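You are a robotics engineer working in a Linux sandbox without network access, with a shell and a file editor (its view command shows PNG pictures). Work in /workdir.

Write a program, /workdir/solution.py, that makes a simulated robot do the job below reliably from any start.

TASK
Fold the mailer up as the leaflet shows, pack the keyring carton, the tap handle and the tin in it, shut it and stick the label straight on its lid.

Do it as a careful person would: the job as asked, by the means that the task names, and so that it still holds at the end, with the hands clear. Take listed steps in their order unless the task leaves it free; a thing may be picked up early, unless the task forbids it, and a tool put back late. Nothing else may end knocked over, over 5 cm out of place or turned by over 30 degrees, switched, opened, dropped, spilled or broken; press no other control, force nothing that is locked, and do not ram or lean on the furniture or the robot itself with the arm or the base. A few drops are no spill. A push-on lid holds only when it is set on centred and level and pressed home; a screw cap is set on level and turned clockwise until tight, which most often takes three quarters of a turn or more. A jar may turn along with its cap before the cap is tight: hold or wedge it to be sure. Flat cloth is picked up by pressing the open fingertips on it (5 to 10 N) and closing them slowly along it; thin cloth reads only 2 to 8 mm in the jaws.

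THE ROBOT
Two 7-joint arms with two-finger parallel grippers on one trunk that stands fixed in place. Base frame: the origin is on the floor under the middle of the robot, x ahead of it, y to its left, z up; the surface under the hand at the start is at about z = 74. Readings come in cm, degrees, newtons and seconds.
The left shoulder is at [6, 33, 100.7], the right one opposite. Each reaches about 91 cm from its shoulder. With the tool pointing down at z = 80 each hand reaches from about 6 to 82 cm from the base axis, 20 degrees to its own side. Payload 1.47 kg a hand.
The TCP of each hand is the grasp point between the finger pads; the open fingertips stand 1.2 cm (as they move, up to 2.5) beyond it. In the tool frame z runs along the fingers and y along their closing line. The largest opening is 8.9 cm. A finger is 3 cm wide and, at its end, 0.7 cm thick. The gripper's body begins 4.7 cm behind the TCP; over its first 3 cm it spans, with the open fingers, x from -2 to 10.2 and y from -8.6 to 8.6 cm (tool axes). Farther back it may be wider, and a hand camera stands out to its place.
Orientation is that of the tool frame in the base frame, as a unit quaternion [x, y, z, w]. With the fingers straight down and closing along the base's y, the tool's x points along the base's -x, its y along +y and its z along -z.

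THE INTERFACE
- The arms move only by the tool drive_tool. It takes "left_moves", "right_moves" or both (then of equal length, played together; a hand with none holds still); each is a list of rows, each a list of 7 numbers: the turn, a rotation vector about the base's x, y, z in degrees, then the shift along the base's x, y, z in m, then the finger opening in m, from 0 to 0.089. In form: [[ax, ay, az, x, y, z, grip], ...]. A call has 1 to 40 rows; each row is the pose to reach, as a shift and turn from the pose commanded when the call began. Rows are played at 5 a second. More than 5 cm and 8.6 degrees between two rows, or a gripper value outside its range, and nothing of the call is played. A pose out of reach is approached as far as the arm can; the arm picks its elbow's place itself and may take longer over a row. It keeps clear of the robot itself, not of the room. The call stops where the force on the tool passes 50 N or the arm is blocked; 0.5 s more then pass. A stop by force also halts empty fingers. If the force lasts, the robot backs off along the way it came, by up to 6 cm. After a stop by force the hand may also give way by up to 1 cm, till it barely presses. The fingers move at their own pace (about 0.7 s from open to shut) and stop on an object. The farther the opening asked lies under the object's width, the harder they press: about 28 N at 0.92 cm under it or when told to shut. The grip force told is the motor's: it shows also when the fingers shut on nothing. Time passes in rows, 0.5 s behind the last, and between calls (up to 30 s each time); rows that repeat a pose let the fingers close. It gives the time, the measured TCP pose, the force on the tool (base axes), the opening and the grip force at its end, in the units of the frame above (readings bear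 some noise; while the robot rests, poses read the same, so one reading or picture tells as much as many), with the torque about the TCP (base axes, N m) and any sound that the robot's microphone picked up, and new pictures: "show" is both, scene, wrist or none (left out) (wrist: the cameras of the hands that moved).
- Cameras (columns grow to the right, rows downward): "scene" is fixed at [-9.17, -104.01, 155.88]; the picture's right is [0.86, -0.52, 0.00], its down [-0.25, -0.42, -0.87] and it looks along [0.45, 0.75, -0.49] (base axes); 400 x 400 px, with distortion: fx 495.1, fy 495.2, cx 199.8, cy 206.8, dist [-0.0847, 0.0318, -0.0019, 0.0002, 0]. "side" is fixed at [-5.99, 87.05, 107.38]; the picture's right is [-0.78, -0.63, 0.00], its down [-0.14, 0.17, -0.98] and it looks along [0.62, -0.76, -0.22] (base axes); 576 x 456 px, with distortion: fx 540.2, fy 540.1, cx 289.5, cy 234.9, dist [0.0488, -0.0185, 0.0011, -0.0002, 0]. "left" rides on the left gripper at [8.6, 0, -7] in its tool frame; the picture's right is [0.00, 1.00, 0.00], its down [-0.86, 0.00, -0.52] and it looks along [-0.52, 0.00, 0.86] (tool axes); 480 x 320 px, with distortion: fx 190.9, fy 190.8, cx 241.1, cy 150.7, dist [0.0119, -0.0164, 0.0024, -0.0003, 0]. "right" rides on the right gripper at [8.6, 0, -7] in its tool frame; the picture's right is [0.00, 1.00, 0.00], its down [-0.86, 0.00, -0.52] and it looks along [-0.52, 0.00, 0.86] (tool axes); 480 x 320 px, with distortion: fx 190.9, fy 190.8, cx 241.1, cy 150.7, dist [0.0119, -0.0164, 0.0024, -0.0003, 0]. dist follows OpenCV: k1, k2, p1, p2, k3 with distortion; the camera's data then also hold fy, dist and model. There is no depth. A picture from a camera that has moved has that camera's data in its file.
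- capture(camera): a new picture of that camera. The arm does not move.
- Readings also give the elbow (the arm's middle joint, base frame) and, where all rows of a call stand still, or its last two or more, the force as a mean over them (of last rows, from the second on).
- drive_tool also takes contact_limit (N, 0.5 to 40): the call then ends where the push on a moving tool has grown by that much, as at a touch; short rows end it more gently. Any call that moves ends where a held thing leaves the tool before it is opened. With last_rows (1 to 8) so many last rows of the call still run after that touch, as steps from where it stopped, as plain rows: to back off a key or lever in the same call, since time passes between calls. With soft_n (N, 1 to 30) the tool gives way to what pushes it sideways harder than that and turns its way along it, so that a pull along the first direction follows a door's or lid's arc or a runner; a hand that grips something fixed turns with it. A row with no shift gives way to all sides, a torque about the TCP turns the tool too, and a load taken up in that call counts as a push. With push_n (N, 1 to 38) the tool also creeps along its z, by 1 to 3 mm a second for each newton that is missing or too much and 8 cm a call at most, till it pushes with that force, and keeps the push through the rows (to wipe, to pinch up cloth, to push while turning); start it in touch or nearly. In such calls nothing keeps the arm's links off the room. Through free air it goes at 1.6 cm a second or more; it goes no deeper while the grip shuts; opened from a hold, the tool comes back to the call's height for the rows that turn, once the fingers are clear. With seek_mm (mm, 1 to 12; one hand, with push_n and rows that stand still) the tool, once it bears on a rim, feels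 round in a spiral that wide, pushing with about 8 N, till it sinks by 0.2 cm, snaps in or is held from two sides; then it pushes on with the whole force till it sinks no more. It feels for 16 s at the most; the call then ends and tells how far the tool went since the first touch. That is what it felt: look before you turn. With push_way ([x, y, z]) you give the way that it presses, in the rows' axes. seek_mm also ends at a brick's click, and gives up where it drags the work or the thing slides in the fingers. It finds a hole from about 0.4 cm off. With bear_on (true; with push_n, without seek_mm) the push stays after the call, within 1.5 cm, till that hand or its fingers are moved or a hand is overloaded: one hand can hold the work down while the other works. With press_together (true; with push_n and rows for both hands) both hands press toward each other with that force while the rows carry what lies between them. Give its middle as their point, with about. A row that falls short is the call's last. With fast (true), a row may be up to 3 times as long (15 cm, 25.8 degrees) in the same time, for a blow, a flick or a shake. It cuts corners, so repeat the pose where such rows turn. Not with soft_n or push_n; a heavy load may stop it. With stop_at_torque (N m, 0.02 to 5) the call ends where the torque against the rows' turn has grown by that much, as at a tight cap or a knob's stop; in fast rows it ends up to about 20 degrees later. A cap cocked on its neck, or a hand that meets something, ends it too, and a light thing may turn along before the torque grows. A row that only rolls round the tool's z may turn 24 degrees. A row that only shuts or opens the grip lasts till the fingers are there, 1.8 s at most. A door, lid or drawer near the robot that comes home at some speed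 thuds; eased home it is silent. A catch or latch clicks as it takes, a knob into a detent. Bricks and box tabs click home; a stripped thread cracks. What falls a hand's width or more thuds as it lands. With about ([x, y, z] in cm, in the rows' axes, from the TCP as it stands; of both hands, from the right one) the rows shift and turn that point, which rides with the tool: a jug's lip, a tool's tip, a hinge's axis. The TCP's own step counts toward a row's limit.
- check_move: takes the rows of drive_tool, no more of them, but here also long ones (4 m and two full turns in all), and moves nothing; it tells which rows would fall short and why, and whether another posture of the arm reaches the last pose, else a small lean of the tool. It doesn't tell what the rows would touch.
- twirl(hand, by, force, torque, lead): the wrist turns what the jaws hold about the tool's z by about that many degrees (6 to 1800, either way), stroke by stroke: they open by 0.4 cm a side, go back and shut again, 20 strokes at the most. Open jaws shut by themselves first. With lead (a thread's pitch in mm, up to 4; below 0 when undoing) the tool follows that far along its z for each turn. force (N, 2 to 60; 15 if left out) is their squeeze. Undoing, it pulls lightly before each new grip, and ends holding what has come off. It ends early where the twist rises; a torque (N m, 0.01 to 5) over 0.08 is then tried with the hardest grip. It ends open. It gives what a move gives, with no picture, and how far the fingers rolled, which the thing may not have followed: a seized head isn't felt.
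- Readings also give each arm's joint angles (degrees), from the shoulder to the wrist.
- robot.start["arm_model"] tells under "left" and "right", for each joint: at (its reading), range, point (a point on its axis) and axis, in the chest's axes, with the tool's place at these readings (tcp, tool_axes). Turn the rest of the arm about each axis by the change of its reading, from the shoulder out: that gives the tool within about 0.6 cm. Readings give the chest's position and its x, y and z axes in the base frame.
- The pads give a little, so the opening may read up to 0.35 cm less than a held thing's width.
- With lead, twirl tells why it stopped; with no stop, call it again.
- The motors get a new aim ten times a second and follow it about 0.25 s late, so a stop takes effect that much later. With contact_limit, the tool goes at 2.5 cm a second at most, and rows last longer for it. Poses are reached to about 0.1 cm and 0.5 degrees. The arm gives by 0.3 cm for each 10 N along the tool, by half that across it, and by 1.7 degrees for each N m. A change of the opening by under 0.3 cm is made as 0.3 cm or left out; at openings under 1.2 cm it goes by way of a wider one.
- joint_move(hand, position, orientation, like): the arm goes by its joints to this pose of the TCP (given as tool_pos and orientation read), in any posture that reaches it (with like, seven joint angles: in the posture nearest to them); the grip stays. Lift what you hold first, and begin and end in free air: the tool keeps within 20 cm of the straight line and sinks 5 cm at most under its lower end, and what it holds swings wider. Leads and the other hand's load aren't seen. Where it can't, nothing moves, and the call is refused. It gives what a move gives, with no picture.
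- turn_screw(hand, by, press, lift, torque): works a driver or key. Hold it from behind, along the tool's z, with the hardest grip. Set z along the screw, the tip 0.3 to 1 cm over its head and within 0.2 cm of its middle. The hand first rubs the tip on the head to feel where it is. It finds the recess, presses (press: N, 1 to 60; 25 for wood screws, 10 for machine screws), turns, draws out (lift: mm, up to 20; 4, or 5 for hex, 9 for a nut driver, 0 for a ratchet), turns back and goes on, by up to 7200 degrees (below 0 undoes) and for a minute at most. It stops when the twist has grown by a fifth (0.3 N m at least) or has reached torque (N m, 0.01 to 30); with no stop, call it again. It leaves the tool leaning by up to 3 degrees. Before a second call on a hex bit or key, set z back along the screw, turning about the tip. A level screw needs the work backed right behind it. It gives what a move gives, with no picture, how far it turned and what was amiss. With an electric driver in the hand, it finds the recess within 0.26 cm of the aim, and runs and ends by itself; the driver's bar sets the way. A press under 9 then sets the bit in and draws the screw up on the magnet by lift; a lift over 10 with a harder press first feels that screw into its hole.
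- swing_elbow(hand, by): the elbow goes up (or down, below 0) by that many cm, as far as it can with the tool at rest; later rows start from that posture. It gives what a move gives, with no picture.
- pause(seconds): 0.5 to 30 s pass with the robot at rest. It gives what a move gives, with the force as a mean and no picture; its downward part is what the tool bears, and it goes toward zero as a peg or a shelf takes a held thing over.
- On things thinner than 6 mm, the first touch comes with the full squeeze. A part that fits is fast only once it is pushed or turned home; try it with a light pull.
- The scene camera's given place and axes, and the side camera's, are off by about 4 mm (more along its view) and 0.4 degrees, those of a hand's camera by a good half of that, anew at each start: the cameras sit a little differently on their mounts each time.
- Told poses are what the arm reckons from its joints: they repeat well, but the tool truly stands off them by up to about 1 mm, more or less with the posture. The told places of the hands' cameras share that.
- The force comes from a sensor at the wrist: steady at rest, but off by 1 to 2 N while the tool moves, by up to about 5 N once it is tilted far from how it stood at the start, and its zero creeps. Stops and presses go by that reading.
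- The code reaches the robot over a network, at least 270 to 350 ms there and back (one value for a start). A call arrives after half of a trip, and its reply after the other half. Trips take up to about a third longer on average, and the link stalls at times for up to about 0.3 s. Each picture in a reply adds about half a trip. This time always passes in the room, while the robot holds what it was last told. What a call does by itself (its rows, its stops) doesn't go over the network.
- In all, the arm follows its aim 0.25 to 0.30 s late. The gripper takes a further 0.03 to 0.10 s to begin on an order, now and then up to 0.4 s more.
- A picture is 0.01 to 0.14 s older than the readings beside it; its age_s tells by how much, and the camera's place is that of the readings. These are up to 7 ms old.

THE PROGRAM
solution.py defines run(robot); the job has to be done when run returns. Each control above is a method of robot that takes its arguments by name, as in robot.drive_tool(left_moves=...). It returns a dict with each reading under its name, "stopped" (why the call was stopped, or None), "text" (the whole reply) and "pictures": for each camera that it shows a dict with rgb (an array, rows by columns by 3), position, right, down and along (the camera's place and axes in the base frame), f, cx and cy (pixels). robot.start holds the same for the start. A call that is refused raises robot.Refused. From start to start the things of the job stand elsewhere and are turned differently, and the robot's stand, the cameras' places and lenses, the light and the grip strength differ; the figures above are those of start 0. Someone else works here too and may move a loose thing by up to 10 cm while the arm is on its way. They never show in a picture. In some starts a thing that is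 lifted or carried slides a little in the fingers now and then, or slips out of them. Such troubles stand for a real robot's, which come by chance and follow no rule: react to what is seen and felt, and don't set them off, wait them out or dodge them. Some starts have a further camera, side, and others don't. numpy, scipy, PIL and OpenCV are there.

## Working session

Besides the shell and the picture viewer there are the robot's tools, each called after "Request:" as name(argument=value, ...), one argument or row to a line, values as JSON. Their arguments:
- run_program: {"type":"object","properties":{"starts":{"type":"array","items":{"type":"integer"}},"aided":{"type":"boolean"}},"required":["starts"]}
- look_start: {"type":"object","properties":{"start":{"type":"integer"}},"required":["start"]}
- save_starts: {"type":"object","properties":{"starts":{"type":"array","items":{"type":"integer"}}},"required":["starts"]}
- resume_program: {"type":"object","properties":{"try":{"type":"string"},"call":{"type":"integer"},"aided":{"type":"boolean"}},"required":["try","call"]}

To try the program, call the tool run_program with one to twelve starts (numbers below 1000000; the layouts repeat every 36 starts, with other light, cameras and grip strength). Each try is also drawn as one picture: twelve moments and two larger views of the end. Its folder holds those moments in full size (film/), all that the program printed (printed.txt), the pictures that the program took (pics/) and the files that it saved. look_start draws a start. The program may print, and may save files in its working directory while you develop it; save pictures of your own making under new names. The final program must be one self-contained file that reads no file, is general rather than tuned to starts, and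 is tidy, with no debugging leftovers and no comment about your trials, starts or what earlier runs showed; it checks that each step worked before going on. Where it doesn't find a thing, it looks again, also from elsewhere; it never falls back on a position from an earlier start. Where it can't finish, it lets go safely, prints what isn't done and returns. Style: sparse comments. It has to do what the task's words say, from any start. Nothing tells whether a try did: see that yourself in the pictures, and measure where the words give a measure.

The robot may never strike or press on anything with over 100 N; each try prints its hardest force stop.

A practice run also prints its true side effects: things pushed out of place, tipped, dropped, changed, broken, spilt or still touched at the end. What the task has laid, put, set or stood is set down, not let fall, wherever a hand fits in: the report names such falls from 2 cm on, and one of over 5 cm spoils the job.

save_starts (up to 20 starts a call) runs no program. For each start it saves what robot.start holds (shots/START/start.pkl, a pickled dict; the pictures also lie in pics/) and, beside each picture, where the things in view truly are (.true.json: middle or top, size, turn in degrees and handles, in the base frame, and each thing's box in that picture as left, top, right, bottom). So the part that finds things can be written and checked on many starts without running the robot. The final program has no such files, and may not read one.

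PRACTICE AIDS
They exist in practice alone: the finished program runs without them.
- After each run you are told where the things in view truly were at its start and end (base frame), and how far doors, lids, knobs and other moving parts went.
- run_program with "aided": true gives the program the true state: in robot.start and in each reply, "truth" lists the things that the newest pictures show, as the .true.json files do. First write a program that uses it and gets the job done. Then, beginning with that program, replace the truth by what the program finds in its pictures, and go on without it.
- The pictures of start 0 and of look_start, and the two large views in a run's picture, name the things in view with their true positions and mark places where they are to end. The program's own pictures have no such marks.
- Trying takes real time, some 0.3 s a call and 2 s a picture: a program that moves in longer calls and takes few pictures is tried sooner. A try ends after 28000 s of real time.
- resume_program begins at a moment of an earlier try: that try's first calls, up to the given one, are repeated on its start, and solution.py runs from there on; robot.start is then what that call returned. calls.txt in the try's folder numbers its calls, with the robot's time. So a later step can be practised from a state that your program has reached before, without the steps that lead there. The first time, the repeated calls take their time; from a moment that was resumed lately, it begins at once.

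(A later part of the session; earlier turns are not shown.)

```bash
cd /workdir; head -50 runs/048_start0/log.txt | cut -c1-170; echo; grep -h "STOP\|Trouble" runs/048_start{0,1}/log.txt | cut -c1-200
```

```text
11 BLANK [41.7, -0.3, 350.2] err [-0.2, 0.1, 0.0]
11   label 1.11 @54.2,-34.6,24 off -0.3,0.0,-5
11   label 1.02 @27.4,-5.0,248 off -27.1,29.6,39
11   find_item keyring carton 0.82 @65.0,17.4,0 off 0.0,-0.1,-1
11   find_item keyring carton 0.76 @65.0,17.4,0 off 0.0,-0.1,-1
11   find_item tin 0.86 @35.4,27.0,0 off -0.2,-0.1,0
11   find_item tin 0.88 @35.4,27.0,0 off -0.2,-0.1,0
11   find_item tap handle 0.85 @52.2,32.6,117 off -0.3,0.3,-1
11   find_item tap handle 0.33 @63.0,18.6,0 off 10.5,-13.7,-118
11 GOAL [45.0, 7.5, 0.0] 1 edge 25.75
11 DRAG tap handle [53.5, 39.0]
32   slide L 0,0,0 -1,0,5 -3,0,9 -1,-2,8 0,0,0
36   find_item tap handle 0.84 @53.2,39.0,117 off -0.1,0.0,-1
36   fit_item tap handle @53.3,39.0,118 off -0.1,0.0,-0 0.96
36 DRAG keyring carton [65.5, 34.5]
54   slide L 0,0,0 -1,1,4 -3,1,8 0,-3,8 0,0,0
57   find_item keyring carton 0.80 @65.5,34.2,0 off -0.1,0.0,-1
57   fit_item keyring carton @65.7,34.2,1 off 0.1,-0.0,-0 0.51
62   joint_move left 
74   slide L 0,0,0 -2,1,11 -3,2,14
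74   STOP stopped in row 32 (left hand): the force on the tool passed its limit at 50 N (the readings are from after the stop); the commanded pose is now the me
81 Trouble: stopped in row 32 (left hand): the force on the tool passed its limit at 50 N (the readings are from after the stop); the commanded pose is now the measured o
82   slide L -1,0,2
86 BLANK [43.6, 3.2, 350.5] err [0.8, 1.8, 3.5]
109   slide L 0,0,0 -3,2,13 -3,2,15 -2,-4,14
109   STOP stopped in row 1 (left hand): the held thing left the tool; the commanded pose is now the measured one
113   slide L 0,0,0
115 BLANK [44.4, 5.8, 351.1] err [1.2, 3.1, 4.1]
137   slide L 0,0,0 -3,1,11 -6,2,15 -3,-4,13
137   STOP stopped in row 1 (left hand): the held thing left the tool; the commanded pose is now the measured one
141   slide L 0,0,0
144 BLANK [44.8, 6.6, 349.6] err [1.3, 3.5, 3.9]
165   slide L 0,0,0 -2,1,11 -3,1,14 -2,-4,13
165   STOP stopped in row 1 (left hand): the held thing left the tool; the commanded pose is now the measured one
169   slide L 0,0,0
172 BLANK [45.1, 7.1, 348.8] err [1.4, 3.8, 3.6]
193   slide L 0,0,0 -2,1,10 -5,2,16 -3,-4,13
193   STOP stopped in row 1 (left hand): the held thing left the tool; the commanded pose is now the measured one
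197   slide L 0,0,0
200 BLANK [45.2, 7.3, 348.5] err [1.4, 3.8, 3.5]
221   slide L 0,0,0 -3,1,10 -6,2,16 -1,-4,13
221   STOP stopped in row 1 (left hand): the held thing left the tool; the commanded pose is now the measured one
225   slide L 0,0,0
228 BLANK [45.2, 7.5, 348.2] err [1.4, 3.9, 3.3]
249   slide L 0,0,0 -4,1,11 -5,2,15 -1,-3,12
249   STOP stopped in row 1 (left hand): the held thing left the tool; the commanded pose is now the measured one
252   slide L 0,0,0
256 BLANK [45.2, 7.6, 348.2] err [1.4, 4.0, 3.2]
266   slide L 0,0,0
266   STOP stopped in row 2 (left hand): the force on the tool passed its limit at 50 N (the readings are from after the stop); the commanded pose is now the mea

74   STOP stopped in row 32 (left hand): the force on the tool passed its limit at 50 N (the readings are from after the stop); the commanded pose is now the me
81 Trouble: stopped in row 32 (left hand): the force on the tool passed its limit at 50 N (the readings are from after the stop); the commanded pose is now the measured one
109   STOP stopped in row 1 (left hand): the held thing left the tool; the commanded pose is now the measured one
137   STOP stopped in row 1 (left hand): the held thing left the tool; the commanded pose is now the measured one
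165   STOP stopped in row 1 (left hand): the held thing left the tool; the commanded pose is now the measured one
193   STOP stopped in row 1 (left hand): the held thing left the tool; the commanded pose is now the measured one
221   STOP stopped in row 1 (left hand): the held thing left the tool; the commanded pose is now the measured one
249   STOP stopped in row 1 (left hand): the held thing left the tool; the commanded pose is now the measured one
266   STOP stopped in row 2 (left hand): the force on the tool passed its limit at 50 N (the readings are from after the stop); the commanded pose is now the mea
268 Trouble: stopped in row 2 (left hand): the force on the tool passed its limit at 50 N (the readings are from after the stop); the commanded pose is now the measured one
294   STOP stopped in row 1 (left hand): the held thing left the tool; the commanded pose is now the measured one
325   STOP stopped in row 1 (left hand): the held thing left the tool; the commanded pose is now the measured one
354   STOP stopped in row 1 (left hand): the held thing left the tool; the commanded pose is now the measured one
382   STOP stopped in row 1 (left hand): the held thing left the tool; the commanded pose is now the measured one
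410   STOP stopped in row 1 (left hand): the held thing left the tool; the commanded pose is now the measured one
440   STOP stopped in row 1 (left hand): the held thing left the tool; the commanded pose is now the measured one
457   STOP stopped in row 2 (left hand): the force on the tool passed its limit at 50 N (the readings are from after the stop); the commanded pose is now the mea
458 Trouble: stopped in row 2 (left hand): the force on the tool passed its limit at 50 N (the readings are from after the stop); the commanded pose is now the measured one
486   STOP stopped in row 1 (left hand): the held thing left the tool; the commanded pose is now the measured one
100   STOP stopped in row 36 (left hand): the held thing left the tool; the commanded pose is now the measured one
113   STOP stopped in row 1 (left hand): the held thing left the tool; the commanded pose is now the measured one
136   STOP stopped in row 29 (left hand): the held thing left the tool; the commanded pose is now the measured one
146   STOP stopped in row 1 (left hand): the held thing left the tool; the commanded pose is now the measured one
175   STOP stopped in row 1 (left hand): the held thing left the tool; the commanded pose is now the measured one
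196   STOP stopped in row 35 (left hand): the force on the tool passed its limit at 50 N (the readings are from after the stop); the commanded pose is now the me
204 Trouble: stopped in row 35 (left hand): the force on the tool passed its limit at 50 N (the readings are from after the stop); the commanded pose is now the measured one
234   STOP stopped in row 1 (left hand): the held thing left the tool; the commanded pose is now the measured one
264   STOP stopped in row 1 (left hand): the held thing left the tool; the commanded pose is now the measured one
295   STOP stopped in row 1 (left hand): the held thing left the tool; the commanded pose is now the measured one
325   STOP stopped in row 1 (left hand): the held thing left the tool; the commanded pose is now the measured one
354   STOP stopped in row 1 (left hand): the held thing left the tool; the commanded pose is now the measured one
384   STOP stopped in row 1 (left hand): the held thing left the tool; the commanded pose is now the measured one
414   STOP stopped in row 1 (left hand): the held thing left the tool; the commanded pose is now the measured one
444   STOP stopped in row 1 (left hand): the held thing left the tool; the commanded pose is now the measured one
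474   STOP stopped in row 1 (left hand): the held thing left the tool; the commanded pose is now the measured one
503   STOP stopped in row 1 (left hand): the held thing left the tool; the commanded pose is now the measured one
533   STOP stopped in row 1 (left hand): the held thing left the tool; the commanded pose is now the measured one
```

```bash
cd /workdir && cat runs/048_start24/log.txt | cut -c1-200
```

```text
11 BLANK [46.0, 0.5, 2.2] err [-0.1, 0.0, 0.0]
11   label 1.22 @60.0,-34.6,320 off -0.1,0.2,-4
11   label 1.18 @36.4,-25.0,120 off -23.7,9.8,-24
11   find_item keyring carton 0.71 @74.4,19.4,153 off 0.1,0.0,4
11   find_item keyring carton 0.71 @74.0,19.4,153 off -0.3,0.0,4
11   find_item tin 0.87 @56.4,21.4,0 off 0.1,0.0,0
11   find_item tin 0.65 @56.4,21.4,0 off 0.1,0.0,0
11   find_item tap handle 0.80 @49.2,35.4,18 off 0.2,0.2,1
11   find_item tap handle 0.27 @72.0,19.0,333 off 23.0,-16.2,-44
11 GOAL [45.98922178409322, 0.5325047968694497, 2.1968655712515734] 1 edge 36.0
11 DRAG tin [56.5, 28.5]
33   slide L 0,0,0 -1,0,6 -2,1,9 0,-3,7 0,0,0
36   find_item tin 0.90 @56.5,28.8,0 off 0.0,0.1,0
36   fit_item tin @56.6,28.6,36 off 0.1,-0.0,0 0.79
36 DRAG keyring carton [67.0, 25.5]
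52   slide L 1,0,0 -1,0,4 -3,0,7 2,-2,7 -1,0,0
55   find_item keyring carton 0.79 @67.5,25.2,153 off 0.1,0.1,4
55   fit_item keyring carton @67.4,25.2,-31 off 0.0,-0.0,0 0.37
61 BLANK [46.0, 0.6, 2.1] err [-0.1, 0.1, -0.0]
73   hold_base R 0,0,0 -3,-3,16 -3,-5,25
73   joint_move left 
96   lift_front L -1,-1,0 0,0,0 -8,-1,1 -6,0,0 -4,-2,-2 -6,-1,-2 -3,1,-1 0,1,0
99 LOOK @46.6,0.7,2 FW=32
103   joint_move left 
132   lift_back L 0,0,0 -2,1,4 6,2,2 6,2,0 3,3,0 6,2,0 1,-1,0 -1,0,0
135 LOOK @46.5,0.7,3 BW=26
153   hold_side R 0,0,0 -2,-1,16 -3,0,24
153   joint_move left 
182   fold_back L 0,0,1 3,1,22 0,-1,0
185 LOOK @46.4,0.8,4 BW=92 RBE=-28
202   fold_back_ear L 0,1,0 -1,0,0 0,1,0
203   joint_move left 
208 LOOK @46.5,0.7,3 BW=76 LBE=92?
228   hold_side L 0,0,0 0,-1,13 -2,1,28
241   fold_back_ear R 0,-1,0 0,0,0 0,0,0
243   joint_move right 
249 LOOK @46.5,0.7,4 BW=82 LBE=87 RBE=92?
265   square_back R 3,-1,0 0,0,0
268 LOOK @46.5,0.7,3 BW=92
288   fold_front R -1,0,3 0,0,0
291 LOOK @46.7,0.7,4 FW=72
310   hold_front L -1,-1,2g0.3 -3,3,14g0.3
321   fold_front_ear R 0,0,0 1,-1,0 0,0,0
325 LOOK @46.8,0.7,4 FW=90 RFE=90
329   joint_move right 
361   raise_side R 0,0,0 -2,0,8 -1,-7,7 1,-6,0 0,-5,0 0,-5,0 0,-2,0 -1,-2,0 0,-1,0 0,-1,1 0,-1,1
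373   close_side R 1,0,1 0,-4,3 1,-3,4g0.9 0,0,0
376   seat_side R -4,-6,25* 0,-1,0
378 LOOK @46.8,0.8,4 tilt 1 FW=90 BW=73 ROW=90? RWT=90? RIW=85 RFE=90 RBE=90?
396   hold_front R 0,0,0g0.3 -2,-3,9g0.3
407   fold_front_ear L -1,0,0 0,0,0 -1,1,0
411 LOOK @46.9,0.8,4 tilt 1 LFE=92 RWT=94 RBE=-34
415   joint_move left 
446   raise_side L -1,1,0 -2,1,7 -1,4,6 0,1,0 0,3,0 0,3,0 0,3,0 1,2,2 0,0,0 0,2,1 1,0,2
457   close_side L 1,-1,1 0,1,2 0,0,0g0.9 0,-1,0
460   seat_side L -4,-7,24 0,0,0
462 LOOK @46.9,0.8,4 tilt 1 FW=90 BW=71 LOW=90? LWT=90? LIW=90? LFE=91 LBE=90?
494   raise_side L 0,0,0 -3,1,12 -1,5,9 1,0,0 0,0,0 0,0,0 0,0,0 0,0,0 0,0,0 1,-1,-1 0,0,0
505   close_side L 1,0,0 0,0,0 -1,0,0 1,0,0
508   seat_side L 0,0,0 0,0,0
510 LOOK @46.9,0.8,4 tilt 1 FW=90 BW=72 LOW=90? LWT=90? LIW=90? LFE=90 LBE=90?
514   joint_move left 
545   raise_side L 0,0,0 -2,3,10 -1,3,7 0,0,0 0,-1,0 0,0,0 0,0,0 0,0,0 0,0,0 0,1,0 0,0,0
556   close_side L 0,-1,0 0,0,0 0,0,0 0,0,0
559   seat_side L 0,0,0 0,0,0
561 LOOK @46.9,0.7,4 tilt 1 FW=90 BW=72 LOW=90? LWT=90? LIW=90? LFE=89 LBE=90?
565   joint_move left 
596   raise_side L 0,0,0 -2,1,10 -1,3,6 0,0,0 -1,-1,0 0,0,0 0,0,0 0,0,0 0,0,0 0,0,0 0,0,0
607   close_side L -1,0,0 -1,0,0 -1,-1,0 1,0,0
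610   seat_side L 0,0,0 0,0,0
612 LOOK @46.9,0.7,4 tilt 1 FW=90 BW=72 LOW=90? LWT=90? LIW=90? LFE=91 LBE=90?
621 Stopped, because the left side wall doesn't lock. Not done: folding the mailer, packing, shutting the lid, labelling.
```

```bash
cd /workdir; ls; wc -l src/*
```

```text
__pycache__
arm.py
blank_avg.png
build.py
core.py
crop.py
dev.py
devtail.py
fake.py
fake2.py
fold.py
g0.py
geo.py
goals.pkl
keep
kin0.py
kin1.py
kin2.py
kin3.py
kin4.py
lay.py
leaf.py
model.py
mont.py
old
pics
poses.pkl
runs
shots
solution.py
src
start0
summ.py
t1.py
t2.py
t3.py
t4.py
t5.py
top.py
vis.py
vt.py
      0 src/__pycache__
    148 src/a_core.py
    120 src/b_arms.py
    139 src/c_mailer.py
    314 src/d_eyes.py
    327 src/e_moves.py
    114 src/f_layout.py
    399 src/g_job.py
   1561 total
```

```bash
cd /workdir; cat src/a_core.py src/b_arms.py
```

```text
"""Folds a cardboard mailer, packs three things in it, shuts it and labels it.

Lengths are in cm and angles in degrees. The mailer's frame has its origin under the middle of the base,
u toward the lid, v to the left and h up. s is 1 for the left hand or side and -1 for the right.
"""
import re
from dataclasses import dataclass
from functools import partial

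import cv2
import numpy as np
from scipy.spatial.transform import Rotation as Rot

TABLE = 74.0
HAND = {1: 'left', -1: 'right'}
SHOULDER = {1: np.array([6, 33]), -1: np.array([6, -33])}
DOWN = Rot.from_quat([0, 1, 0, 0])
UP = np.array([0, 0, 1.0])
CARD = 0.27
HALF_U, HALF_V, EAR_V, WALL = 5.15, 9.33, 9.0, 6.83
OUTER, TOP, INNER, LID, FLAP = 6.79, 0.7, 6.58, 9.94, 6.08


class Trouble(Exception):
    """A move went wrong; the step may be tried again."""


class Unfinished(Exception):
    """The job can't go on."""


def rx(d): return Rot.from_euler('x', d, degrees=True)
def ry(d): return Rot.from_euler('y', d, degrees=True)
def rz(d): return Rot.from_euler('z', d, degrees=True)
def cos(d): return np.cos(np.radians(d))
def sin(d): return np.sin(np.radians(d))
def ray(d): return np.array([cos(d), sin(d)])
def bearing(d): return np.degrees(np.arctan2(d[1], d[0]))
def norm(d): return np.linalg.norm(d, axis=-1)
def wrap(d, period=360): return (d + period / 2) % period - period / 2
def ramp(x, x0, x1, y0, y1): return float(np.interp(x, [x0, x1], [y0, y1]))
def not_within(x, low, high): return x < low or x > high


def tool(s, lean=0, roll=0, pitch=0):
    """Hand s leans to its own side and (pitch) to the robot; roll 0 has the camera in front, 90 inward."""
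    return ry(-pitch) * rx(-s * lean) * rz(s * roll) * DOWN


def tip_length(grip):
    return float(np.interp(grip, [0, 3, 6, 7.5, 8.9], [2.45, 2.47, 2.08, 1.72, 1.2]))


class Frame:
    def __init__(self, origin, yaw, z=TABLE):
        self.o = np.array([origin[0], origin[1], z], float)
        self.yaw = yaw
        self.R = rz(yaw)

    def at(self, p): return self.o + self.R.apply(p)
    def local(self, p): return self.R.inv().apply(np.asarray(p, float) - self.o)

    def tip(self, p, R, grip=0, x=0, y=0):
        """The pose that puts the point (x, y) of the fingertips' plane at p."""
        R = self.R * R
        return self.at(p) - R.apply([x, y, tip_length(grip)]), R, grip


def backed(pose, by):
    return pose[0] - pose[1].apply([0, 0, by]), pose[1], pose[2]


def between(a, b, step=4.0, turn=8.4, count=None):
    """Poses from a (left out) to b."""
    spin = (b[1] * a[1].inv()).as_rotvec()
    count = count or max(1, int(np.ceil(max(norm(b[0] - a[0]) / step, np.degrees(norm(spin)) / turn) - 1e-6)))
    return [(a[0] + (b[0] - a[0]) * t, Rot.from_rotvec(spin * t) * a[1], a[2] + (b[2] - a[2]) * t)
            for t in np.arange(1, count + 1) / count]


def rolling(a, b):
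    """The two straight ways from pose a to pose b: rolling the short way round, and the long way."""
    def split(R):
        z = R.apply(UP)
        axis = np.cross(-UP, z)
        tilt = axis / max(norm(axis), 1e-9) * np.arccos(np.clip(-z[2], -1, 1))
        return tilt, bearing(Rot.from_rotvec(-tilt).apply(R.apply([-1, 0, 0])))
    (tilt0, roll0), (tilt1, roll1) = split(a[1]), split(b[1])
    short, ways = wrap(roll1 - roll0), []
    for turn in (short, short - np.copysign(360, short)):
        count = int(max(norm(b[0] - a[0]) / 4.5, np.hypot(turn, np.degrees(norm(tilt1 - tilt0))) / 8)) + 1
        ways.append([(a[0] + (b[0] - a[0]) * t, Rot.from_rotvec(tilt0 + (tilt1 - tilt0) * t) * rz(roll0 + turn * t) * DOWN,
                      a[2] + (b[2] - a[2]) * t) for t in np.arange(1, count + 1) / count])
    return ways


class Chain:
    """An arm's kinematics, for many postures at once. Like the robot, it follows the tool with the least joint motion."""

    def __init__(self, s, model, chest):
        self.s, self.at, self.limits = s, np.array(model['at']), np.array(model['range'])
        self.points, self.axes = np.array(model['point']) + chest, np.array(model['axis'])
        self.tcp, self.turn = np.array(model['tcp']) + chest, np.array(model['tool_axes']).T
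        self.skew = [np.cross(np.eye(3), a / norm(a)) for a in self.axes]
        self.seeds = np.random.default_rng(0).uniform([-90, -50, -90, 60, -130, 20, -180], [90, 60, 90, 140, 130, 120, 180], (160, 7))

    def place(self, q):
        M, t, points, axes = np.tile(np.eye(3), (len(q), 1, 1)), np.zeros((len(q), 3)), [], []
        for p, a, K, by in zip(self.points, self.axes, self.skew, np.radians(q - self.at).T[..., None, None]):
            points.append(M @ p + t)
            axes.append(M @ a)
            M = M @ (np.eye(3) + np.sin(by) * K + (1 - np.cos(by)) * (K @ K))
            t = points[-1] - M @ p
        return M @ self.tcp + t, M @ self.turn, np.stack(points, 1), np.stack(axes, 1)

    def reach(self, q, pose, steps=6):
        goal = pose[1].as_matrix()
        for step in range(steps + 1):
            p, M, points, axes = self.place(q)
            error = np.c_[(pose[0] - p) / 25, Rot.from_matrix(goal @ M.transpose(0, 2, 1)).as_rotvec()]
            there = norm(error) < 4e-3
            if there.all() or step == steps:
                return q, there, points
            J = np.concatenate([np.cross(axes, p[:, None] - points) / 25, axes], 2)
            change = (J @ np.linalg.solve(J.transpose(0, 2, 1) @ J + 1e-4 * np.eye(6), error[..., None]))[..., 0]
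            q = q + np.degrees(change * np.minimum(1, 0.4 / (np.abs(change).max(1, keepdims=True) + 1e-9)))

    def postures(self, pose):
        q, there, _ = self.reach(self.seeds, pose, 25)
        return wrap(q[there])

    def follow(self, q, way):
        """How much room each posture keeps along the way, in degrees: to the stops, to singular places and to the table."""
        room = np.full(len(q), 90.0)
        for pose in way:
            alive = room > -60
            if not alive.any():
                break
            before = q[alive]
            now, there, points = self.reach(before, pose)
            elbow, wrist = points[:, 3], points[:, 5]
            room[alive] = np.min([
                room[alive], (now - self.limits[:, 0]).min(1), (self.limits[:, 1] - now).min(1), np.where(there, 90, -90),
                now[:, 3] - 30, 35 - np.abs(now - before).max(1),
                2 * (elbow[:, 2] - TABLE - 18), 2 * (self.s * elbow[:, 1] - 12), 4 * (wrist[:, 2] - TABLE - 10.5)], 0)
            q = q.copy()
            q[alive] = now
        return room
from a_core import *


class Arms:
    def __init__(self, robot):
        self.robot, self.last, self.loaded = robot, robot.start, False
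        self.chains = {s: Chain(s, robot.start['arm_model'][HAND[s]], robot.start['chest position']) for s in HAND}
        self.cmd = {s: (*self.pose(s), min(8.9, self.opening(s))) for s in HAND}
        self.heard, self.zero = '', {s: 0 for s in HAND}

    def pose(self, s): return np.array(self.last[HAND[s] + '_tool_pos'], float), Rot.from_quat(self.last[HAND[s] + '_orientation'])
    def force(self, s): return np.array(self.last[HAND[s] + '_ft_force'], float) - self.zero[s]
    def tare(self, s): self.zero[s] += self.force(s)
    def opening(self, s): return float(self.last[HAND[s] + '_opening'])
    def joints(self, s): return np.array([self.last[HAND[s] + '_joint angles']], float)
    def sync(self, s): self.cmd[s] = (*self.pose(s), self.cmd[s][2])

    def shifted(self, s, d, grip=None):
        p, R, g = self.cmd[s]
        return p + d, R, g if grip is None else grip

    def rows(self, way, s, step, turn):
        return [row for a, b in zip([self.cmd[s], *way], way) for row in between(a, b, step, turn)]

    def go(self, s, way, step=4.5, turn=8.4, dwell=0, **options):
        """Drives hand s through [(position, rotation, opening), ...]; False where it ended at the touch asked for."""
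        rows = self.rows(way, s, step, turn) + [way[-1]] * dwell
        while rows:
            part, (p0, R0, _), other = rows[:40], self.cmd[s], self.cmd[-s]
            moves = [[*np.degrees((R * R0.inv()).as_rotvec()).tolist(), *((p - p0) / 100).tolist(),
                      float(np.clip(g / 100, 0, 0.089))] for p, R, g in part]
            self.last = self.robot.drive_tool(**{HAND[s] + '_moves': moves}, **options)
            stopped, text = self.last['stopped'], self.last['text']
            self.heard += ' '.join(re.findall('heard: (.*)', text))
            cut = re.search(r'(?:stopped in|out of reach.*?) row (\d+)', stopped or text)
            done = min(int(cut.group(1)), len(part)) if cut else len(part)
            self.cmd[s], rows = part[done - 1], rows[done:]
            if stopped or cut or 'push_n' in options:
                self.sync(s)
            if stopped:
                self.sync(-s)
                if 'as much as was asked' in stopped:
                    return False
                if self.loaded or 'left the tool' not in stopped:
                    raise Trouble(stopped)
                if norm(other[0] - self.cmd[-s][0]) > 0.1:
                    self.go(-s, [other])
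                rows = self.rows([part[done - 1], *rows], s, step, turn)
            elif cut:
                if norm(self.cmd[s][0] - part[done - 1][0]) > 1 or (self.cmd[s][1] * part[done - 1][1].inv()).magnitude() > 0.1:
                    raise Trouble(f'the {HAND[s]} arm fell short')
                rows = self.rows(rows, s, step, turn)
        return True

    def room(self, s, way):
        chain = self.chains[s]
        return chain.follow(chain.postures(way[0]), way).max(initial=-90)

    def prepare(self, s, way, park):
        """Brings the hand to the way's first pose, in a posture from which the arm can follow the rest.

        The posture is changed, where that is needed, in the free air at park.
        """
        chain, now = self.chains[s], self.joints(s)
        leads = rolling(self.cmd[s], way[0])
        rooms = [chain.follow(now, lead + way)[0] for lead in leads]
        pick = int(rooms[0] < min(rooms[1], 10))
        if rooms[pick] < 6:
            there = (park, *way[0][1:])
            postures = chain.postures(there)
            room = chain.follow(postures, between(there, way[0]) + way)
            ranked = np.argsort(0.02 * np.abs(postures - now).sum(1) - np.minimum(room, 16))
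            for k in [k for k in ranked if room[k] > rooms[pick] + 3][:4]:
                try:
                    self.go(s, [self.shifted(s, UP * max(TABLE + 31 - self.cmd[s][0][2], 0), there[2])])
                except Trouble:
                    pass
                try:
                    self.last = self.robot.joint_move(hand=HAND[s], position=park.tolist(), orientation=there[1].as_quat().tolist(),
                                                      like=postures[k].tolist())
                except self.robot.Refused:
                    continue
                self.sync(s)
                break
            leads = rolling(self.cmd[s], way[0])
            pick = int(np.argmax([min(chain.follow(self.joints(s), lead + way)[0], 10) for lead in leads]))
        self.go(s, leads[pick])


class Rehearsal(Arms):
    """Stands in for the arms and only notes the poses asked of them."""

    def __init__(self, arms):
        self.cmd, self.loaded, self.heard, self.way = dict(arms.cmd), False, '', []

    def pose(self, s): return self.cmd[s][:2]
    def force(self, s): return np.full(3, np.nan)
    def tare(self, s): pass
    def opening(self, s): return np.nan

    def go(self, s, way, **_):
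        if not self.way:
            self.cmd[s] = way[0]
        self.way += self.rows(way, s, 4.5, 8.4)
        self.cmd[s] = way[-1]
        return True


def away_from(pose):
    p, R, grip = backed(pose, 8)
    return [(p, R, grip), (np.r_[p[:2], max(p[2], TABLE + 19)], R, grip)]


def rehearse(arms, B, s, stages):
    """The poses that the stages lead the hand through, coming and going along its own axis."""
    stand_in = Rehearsal(arms)
    for stage in stages:
        stage(stand_in, B, s)
    way = stand_in.way
    return [backed(way[0], 8), backed(way[0], 4), *way, backed(way[-1], 4), *away_from(way[-1])]
```

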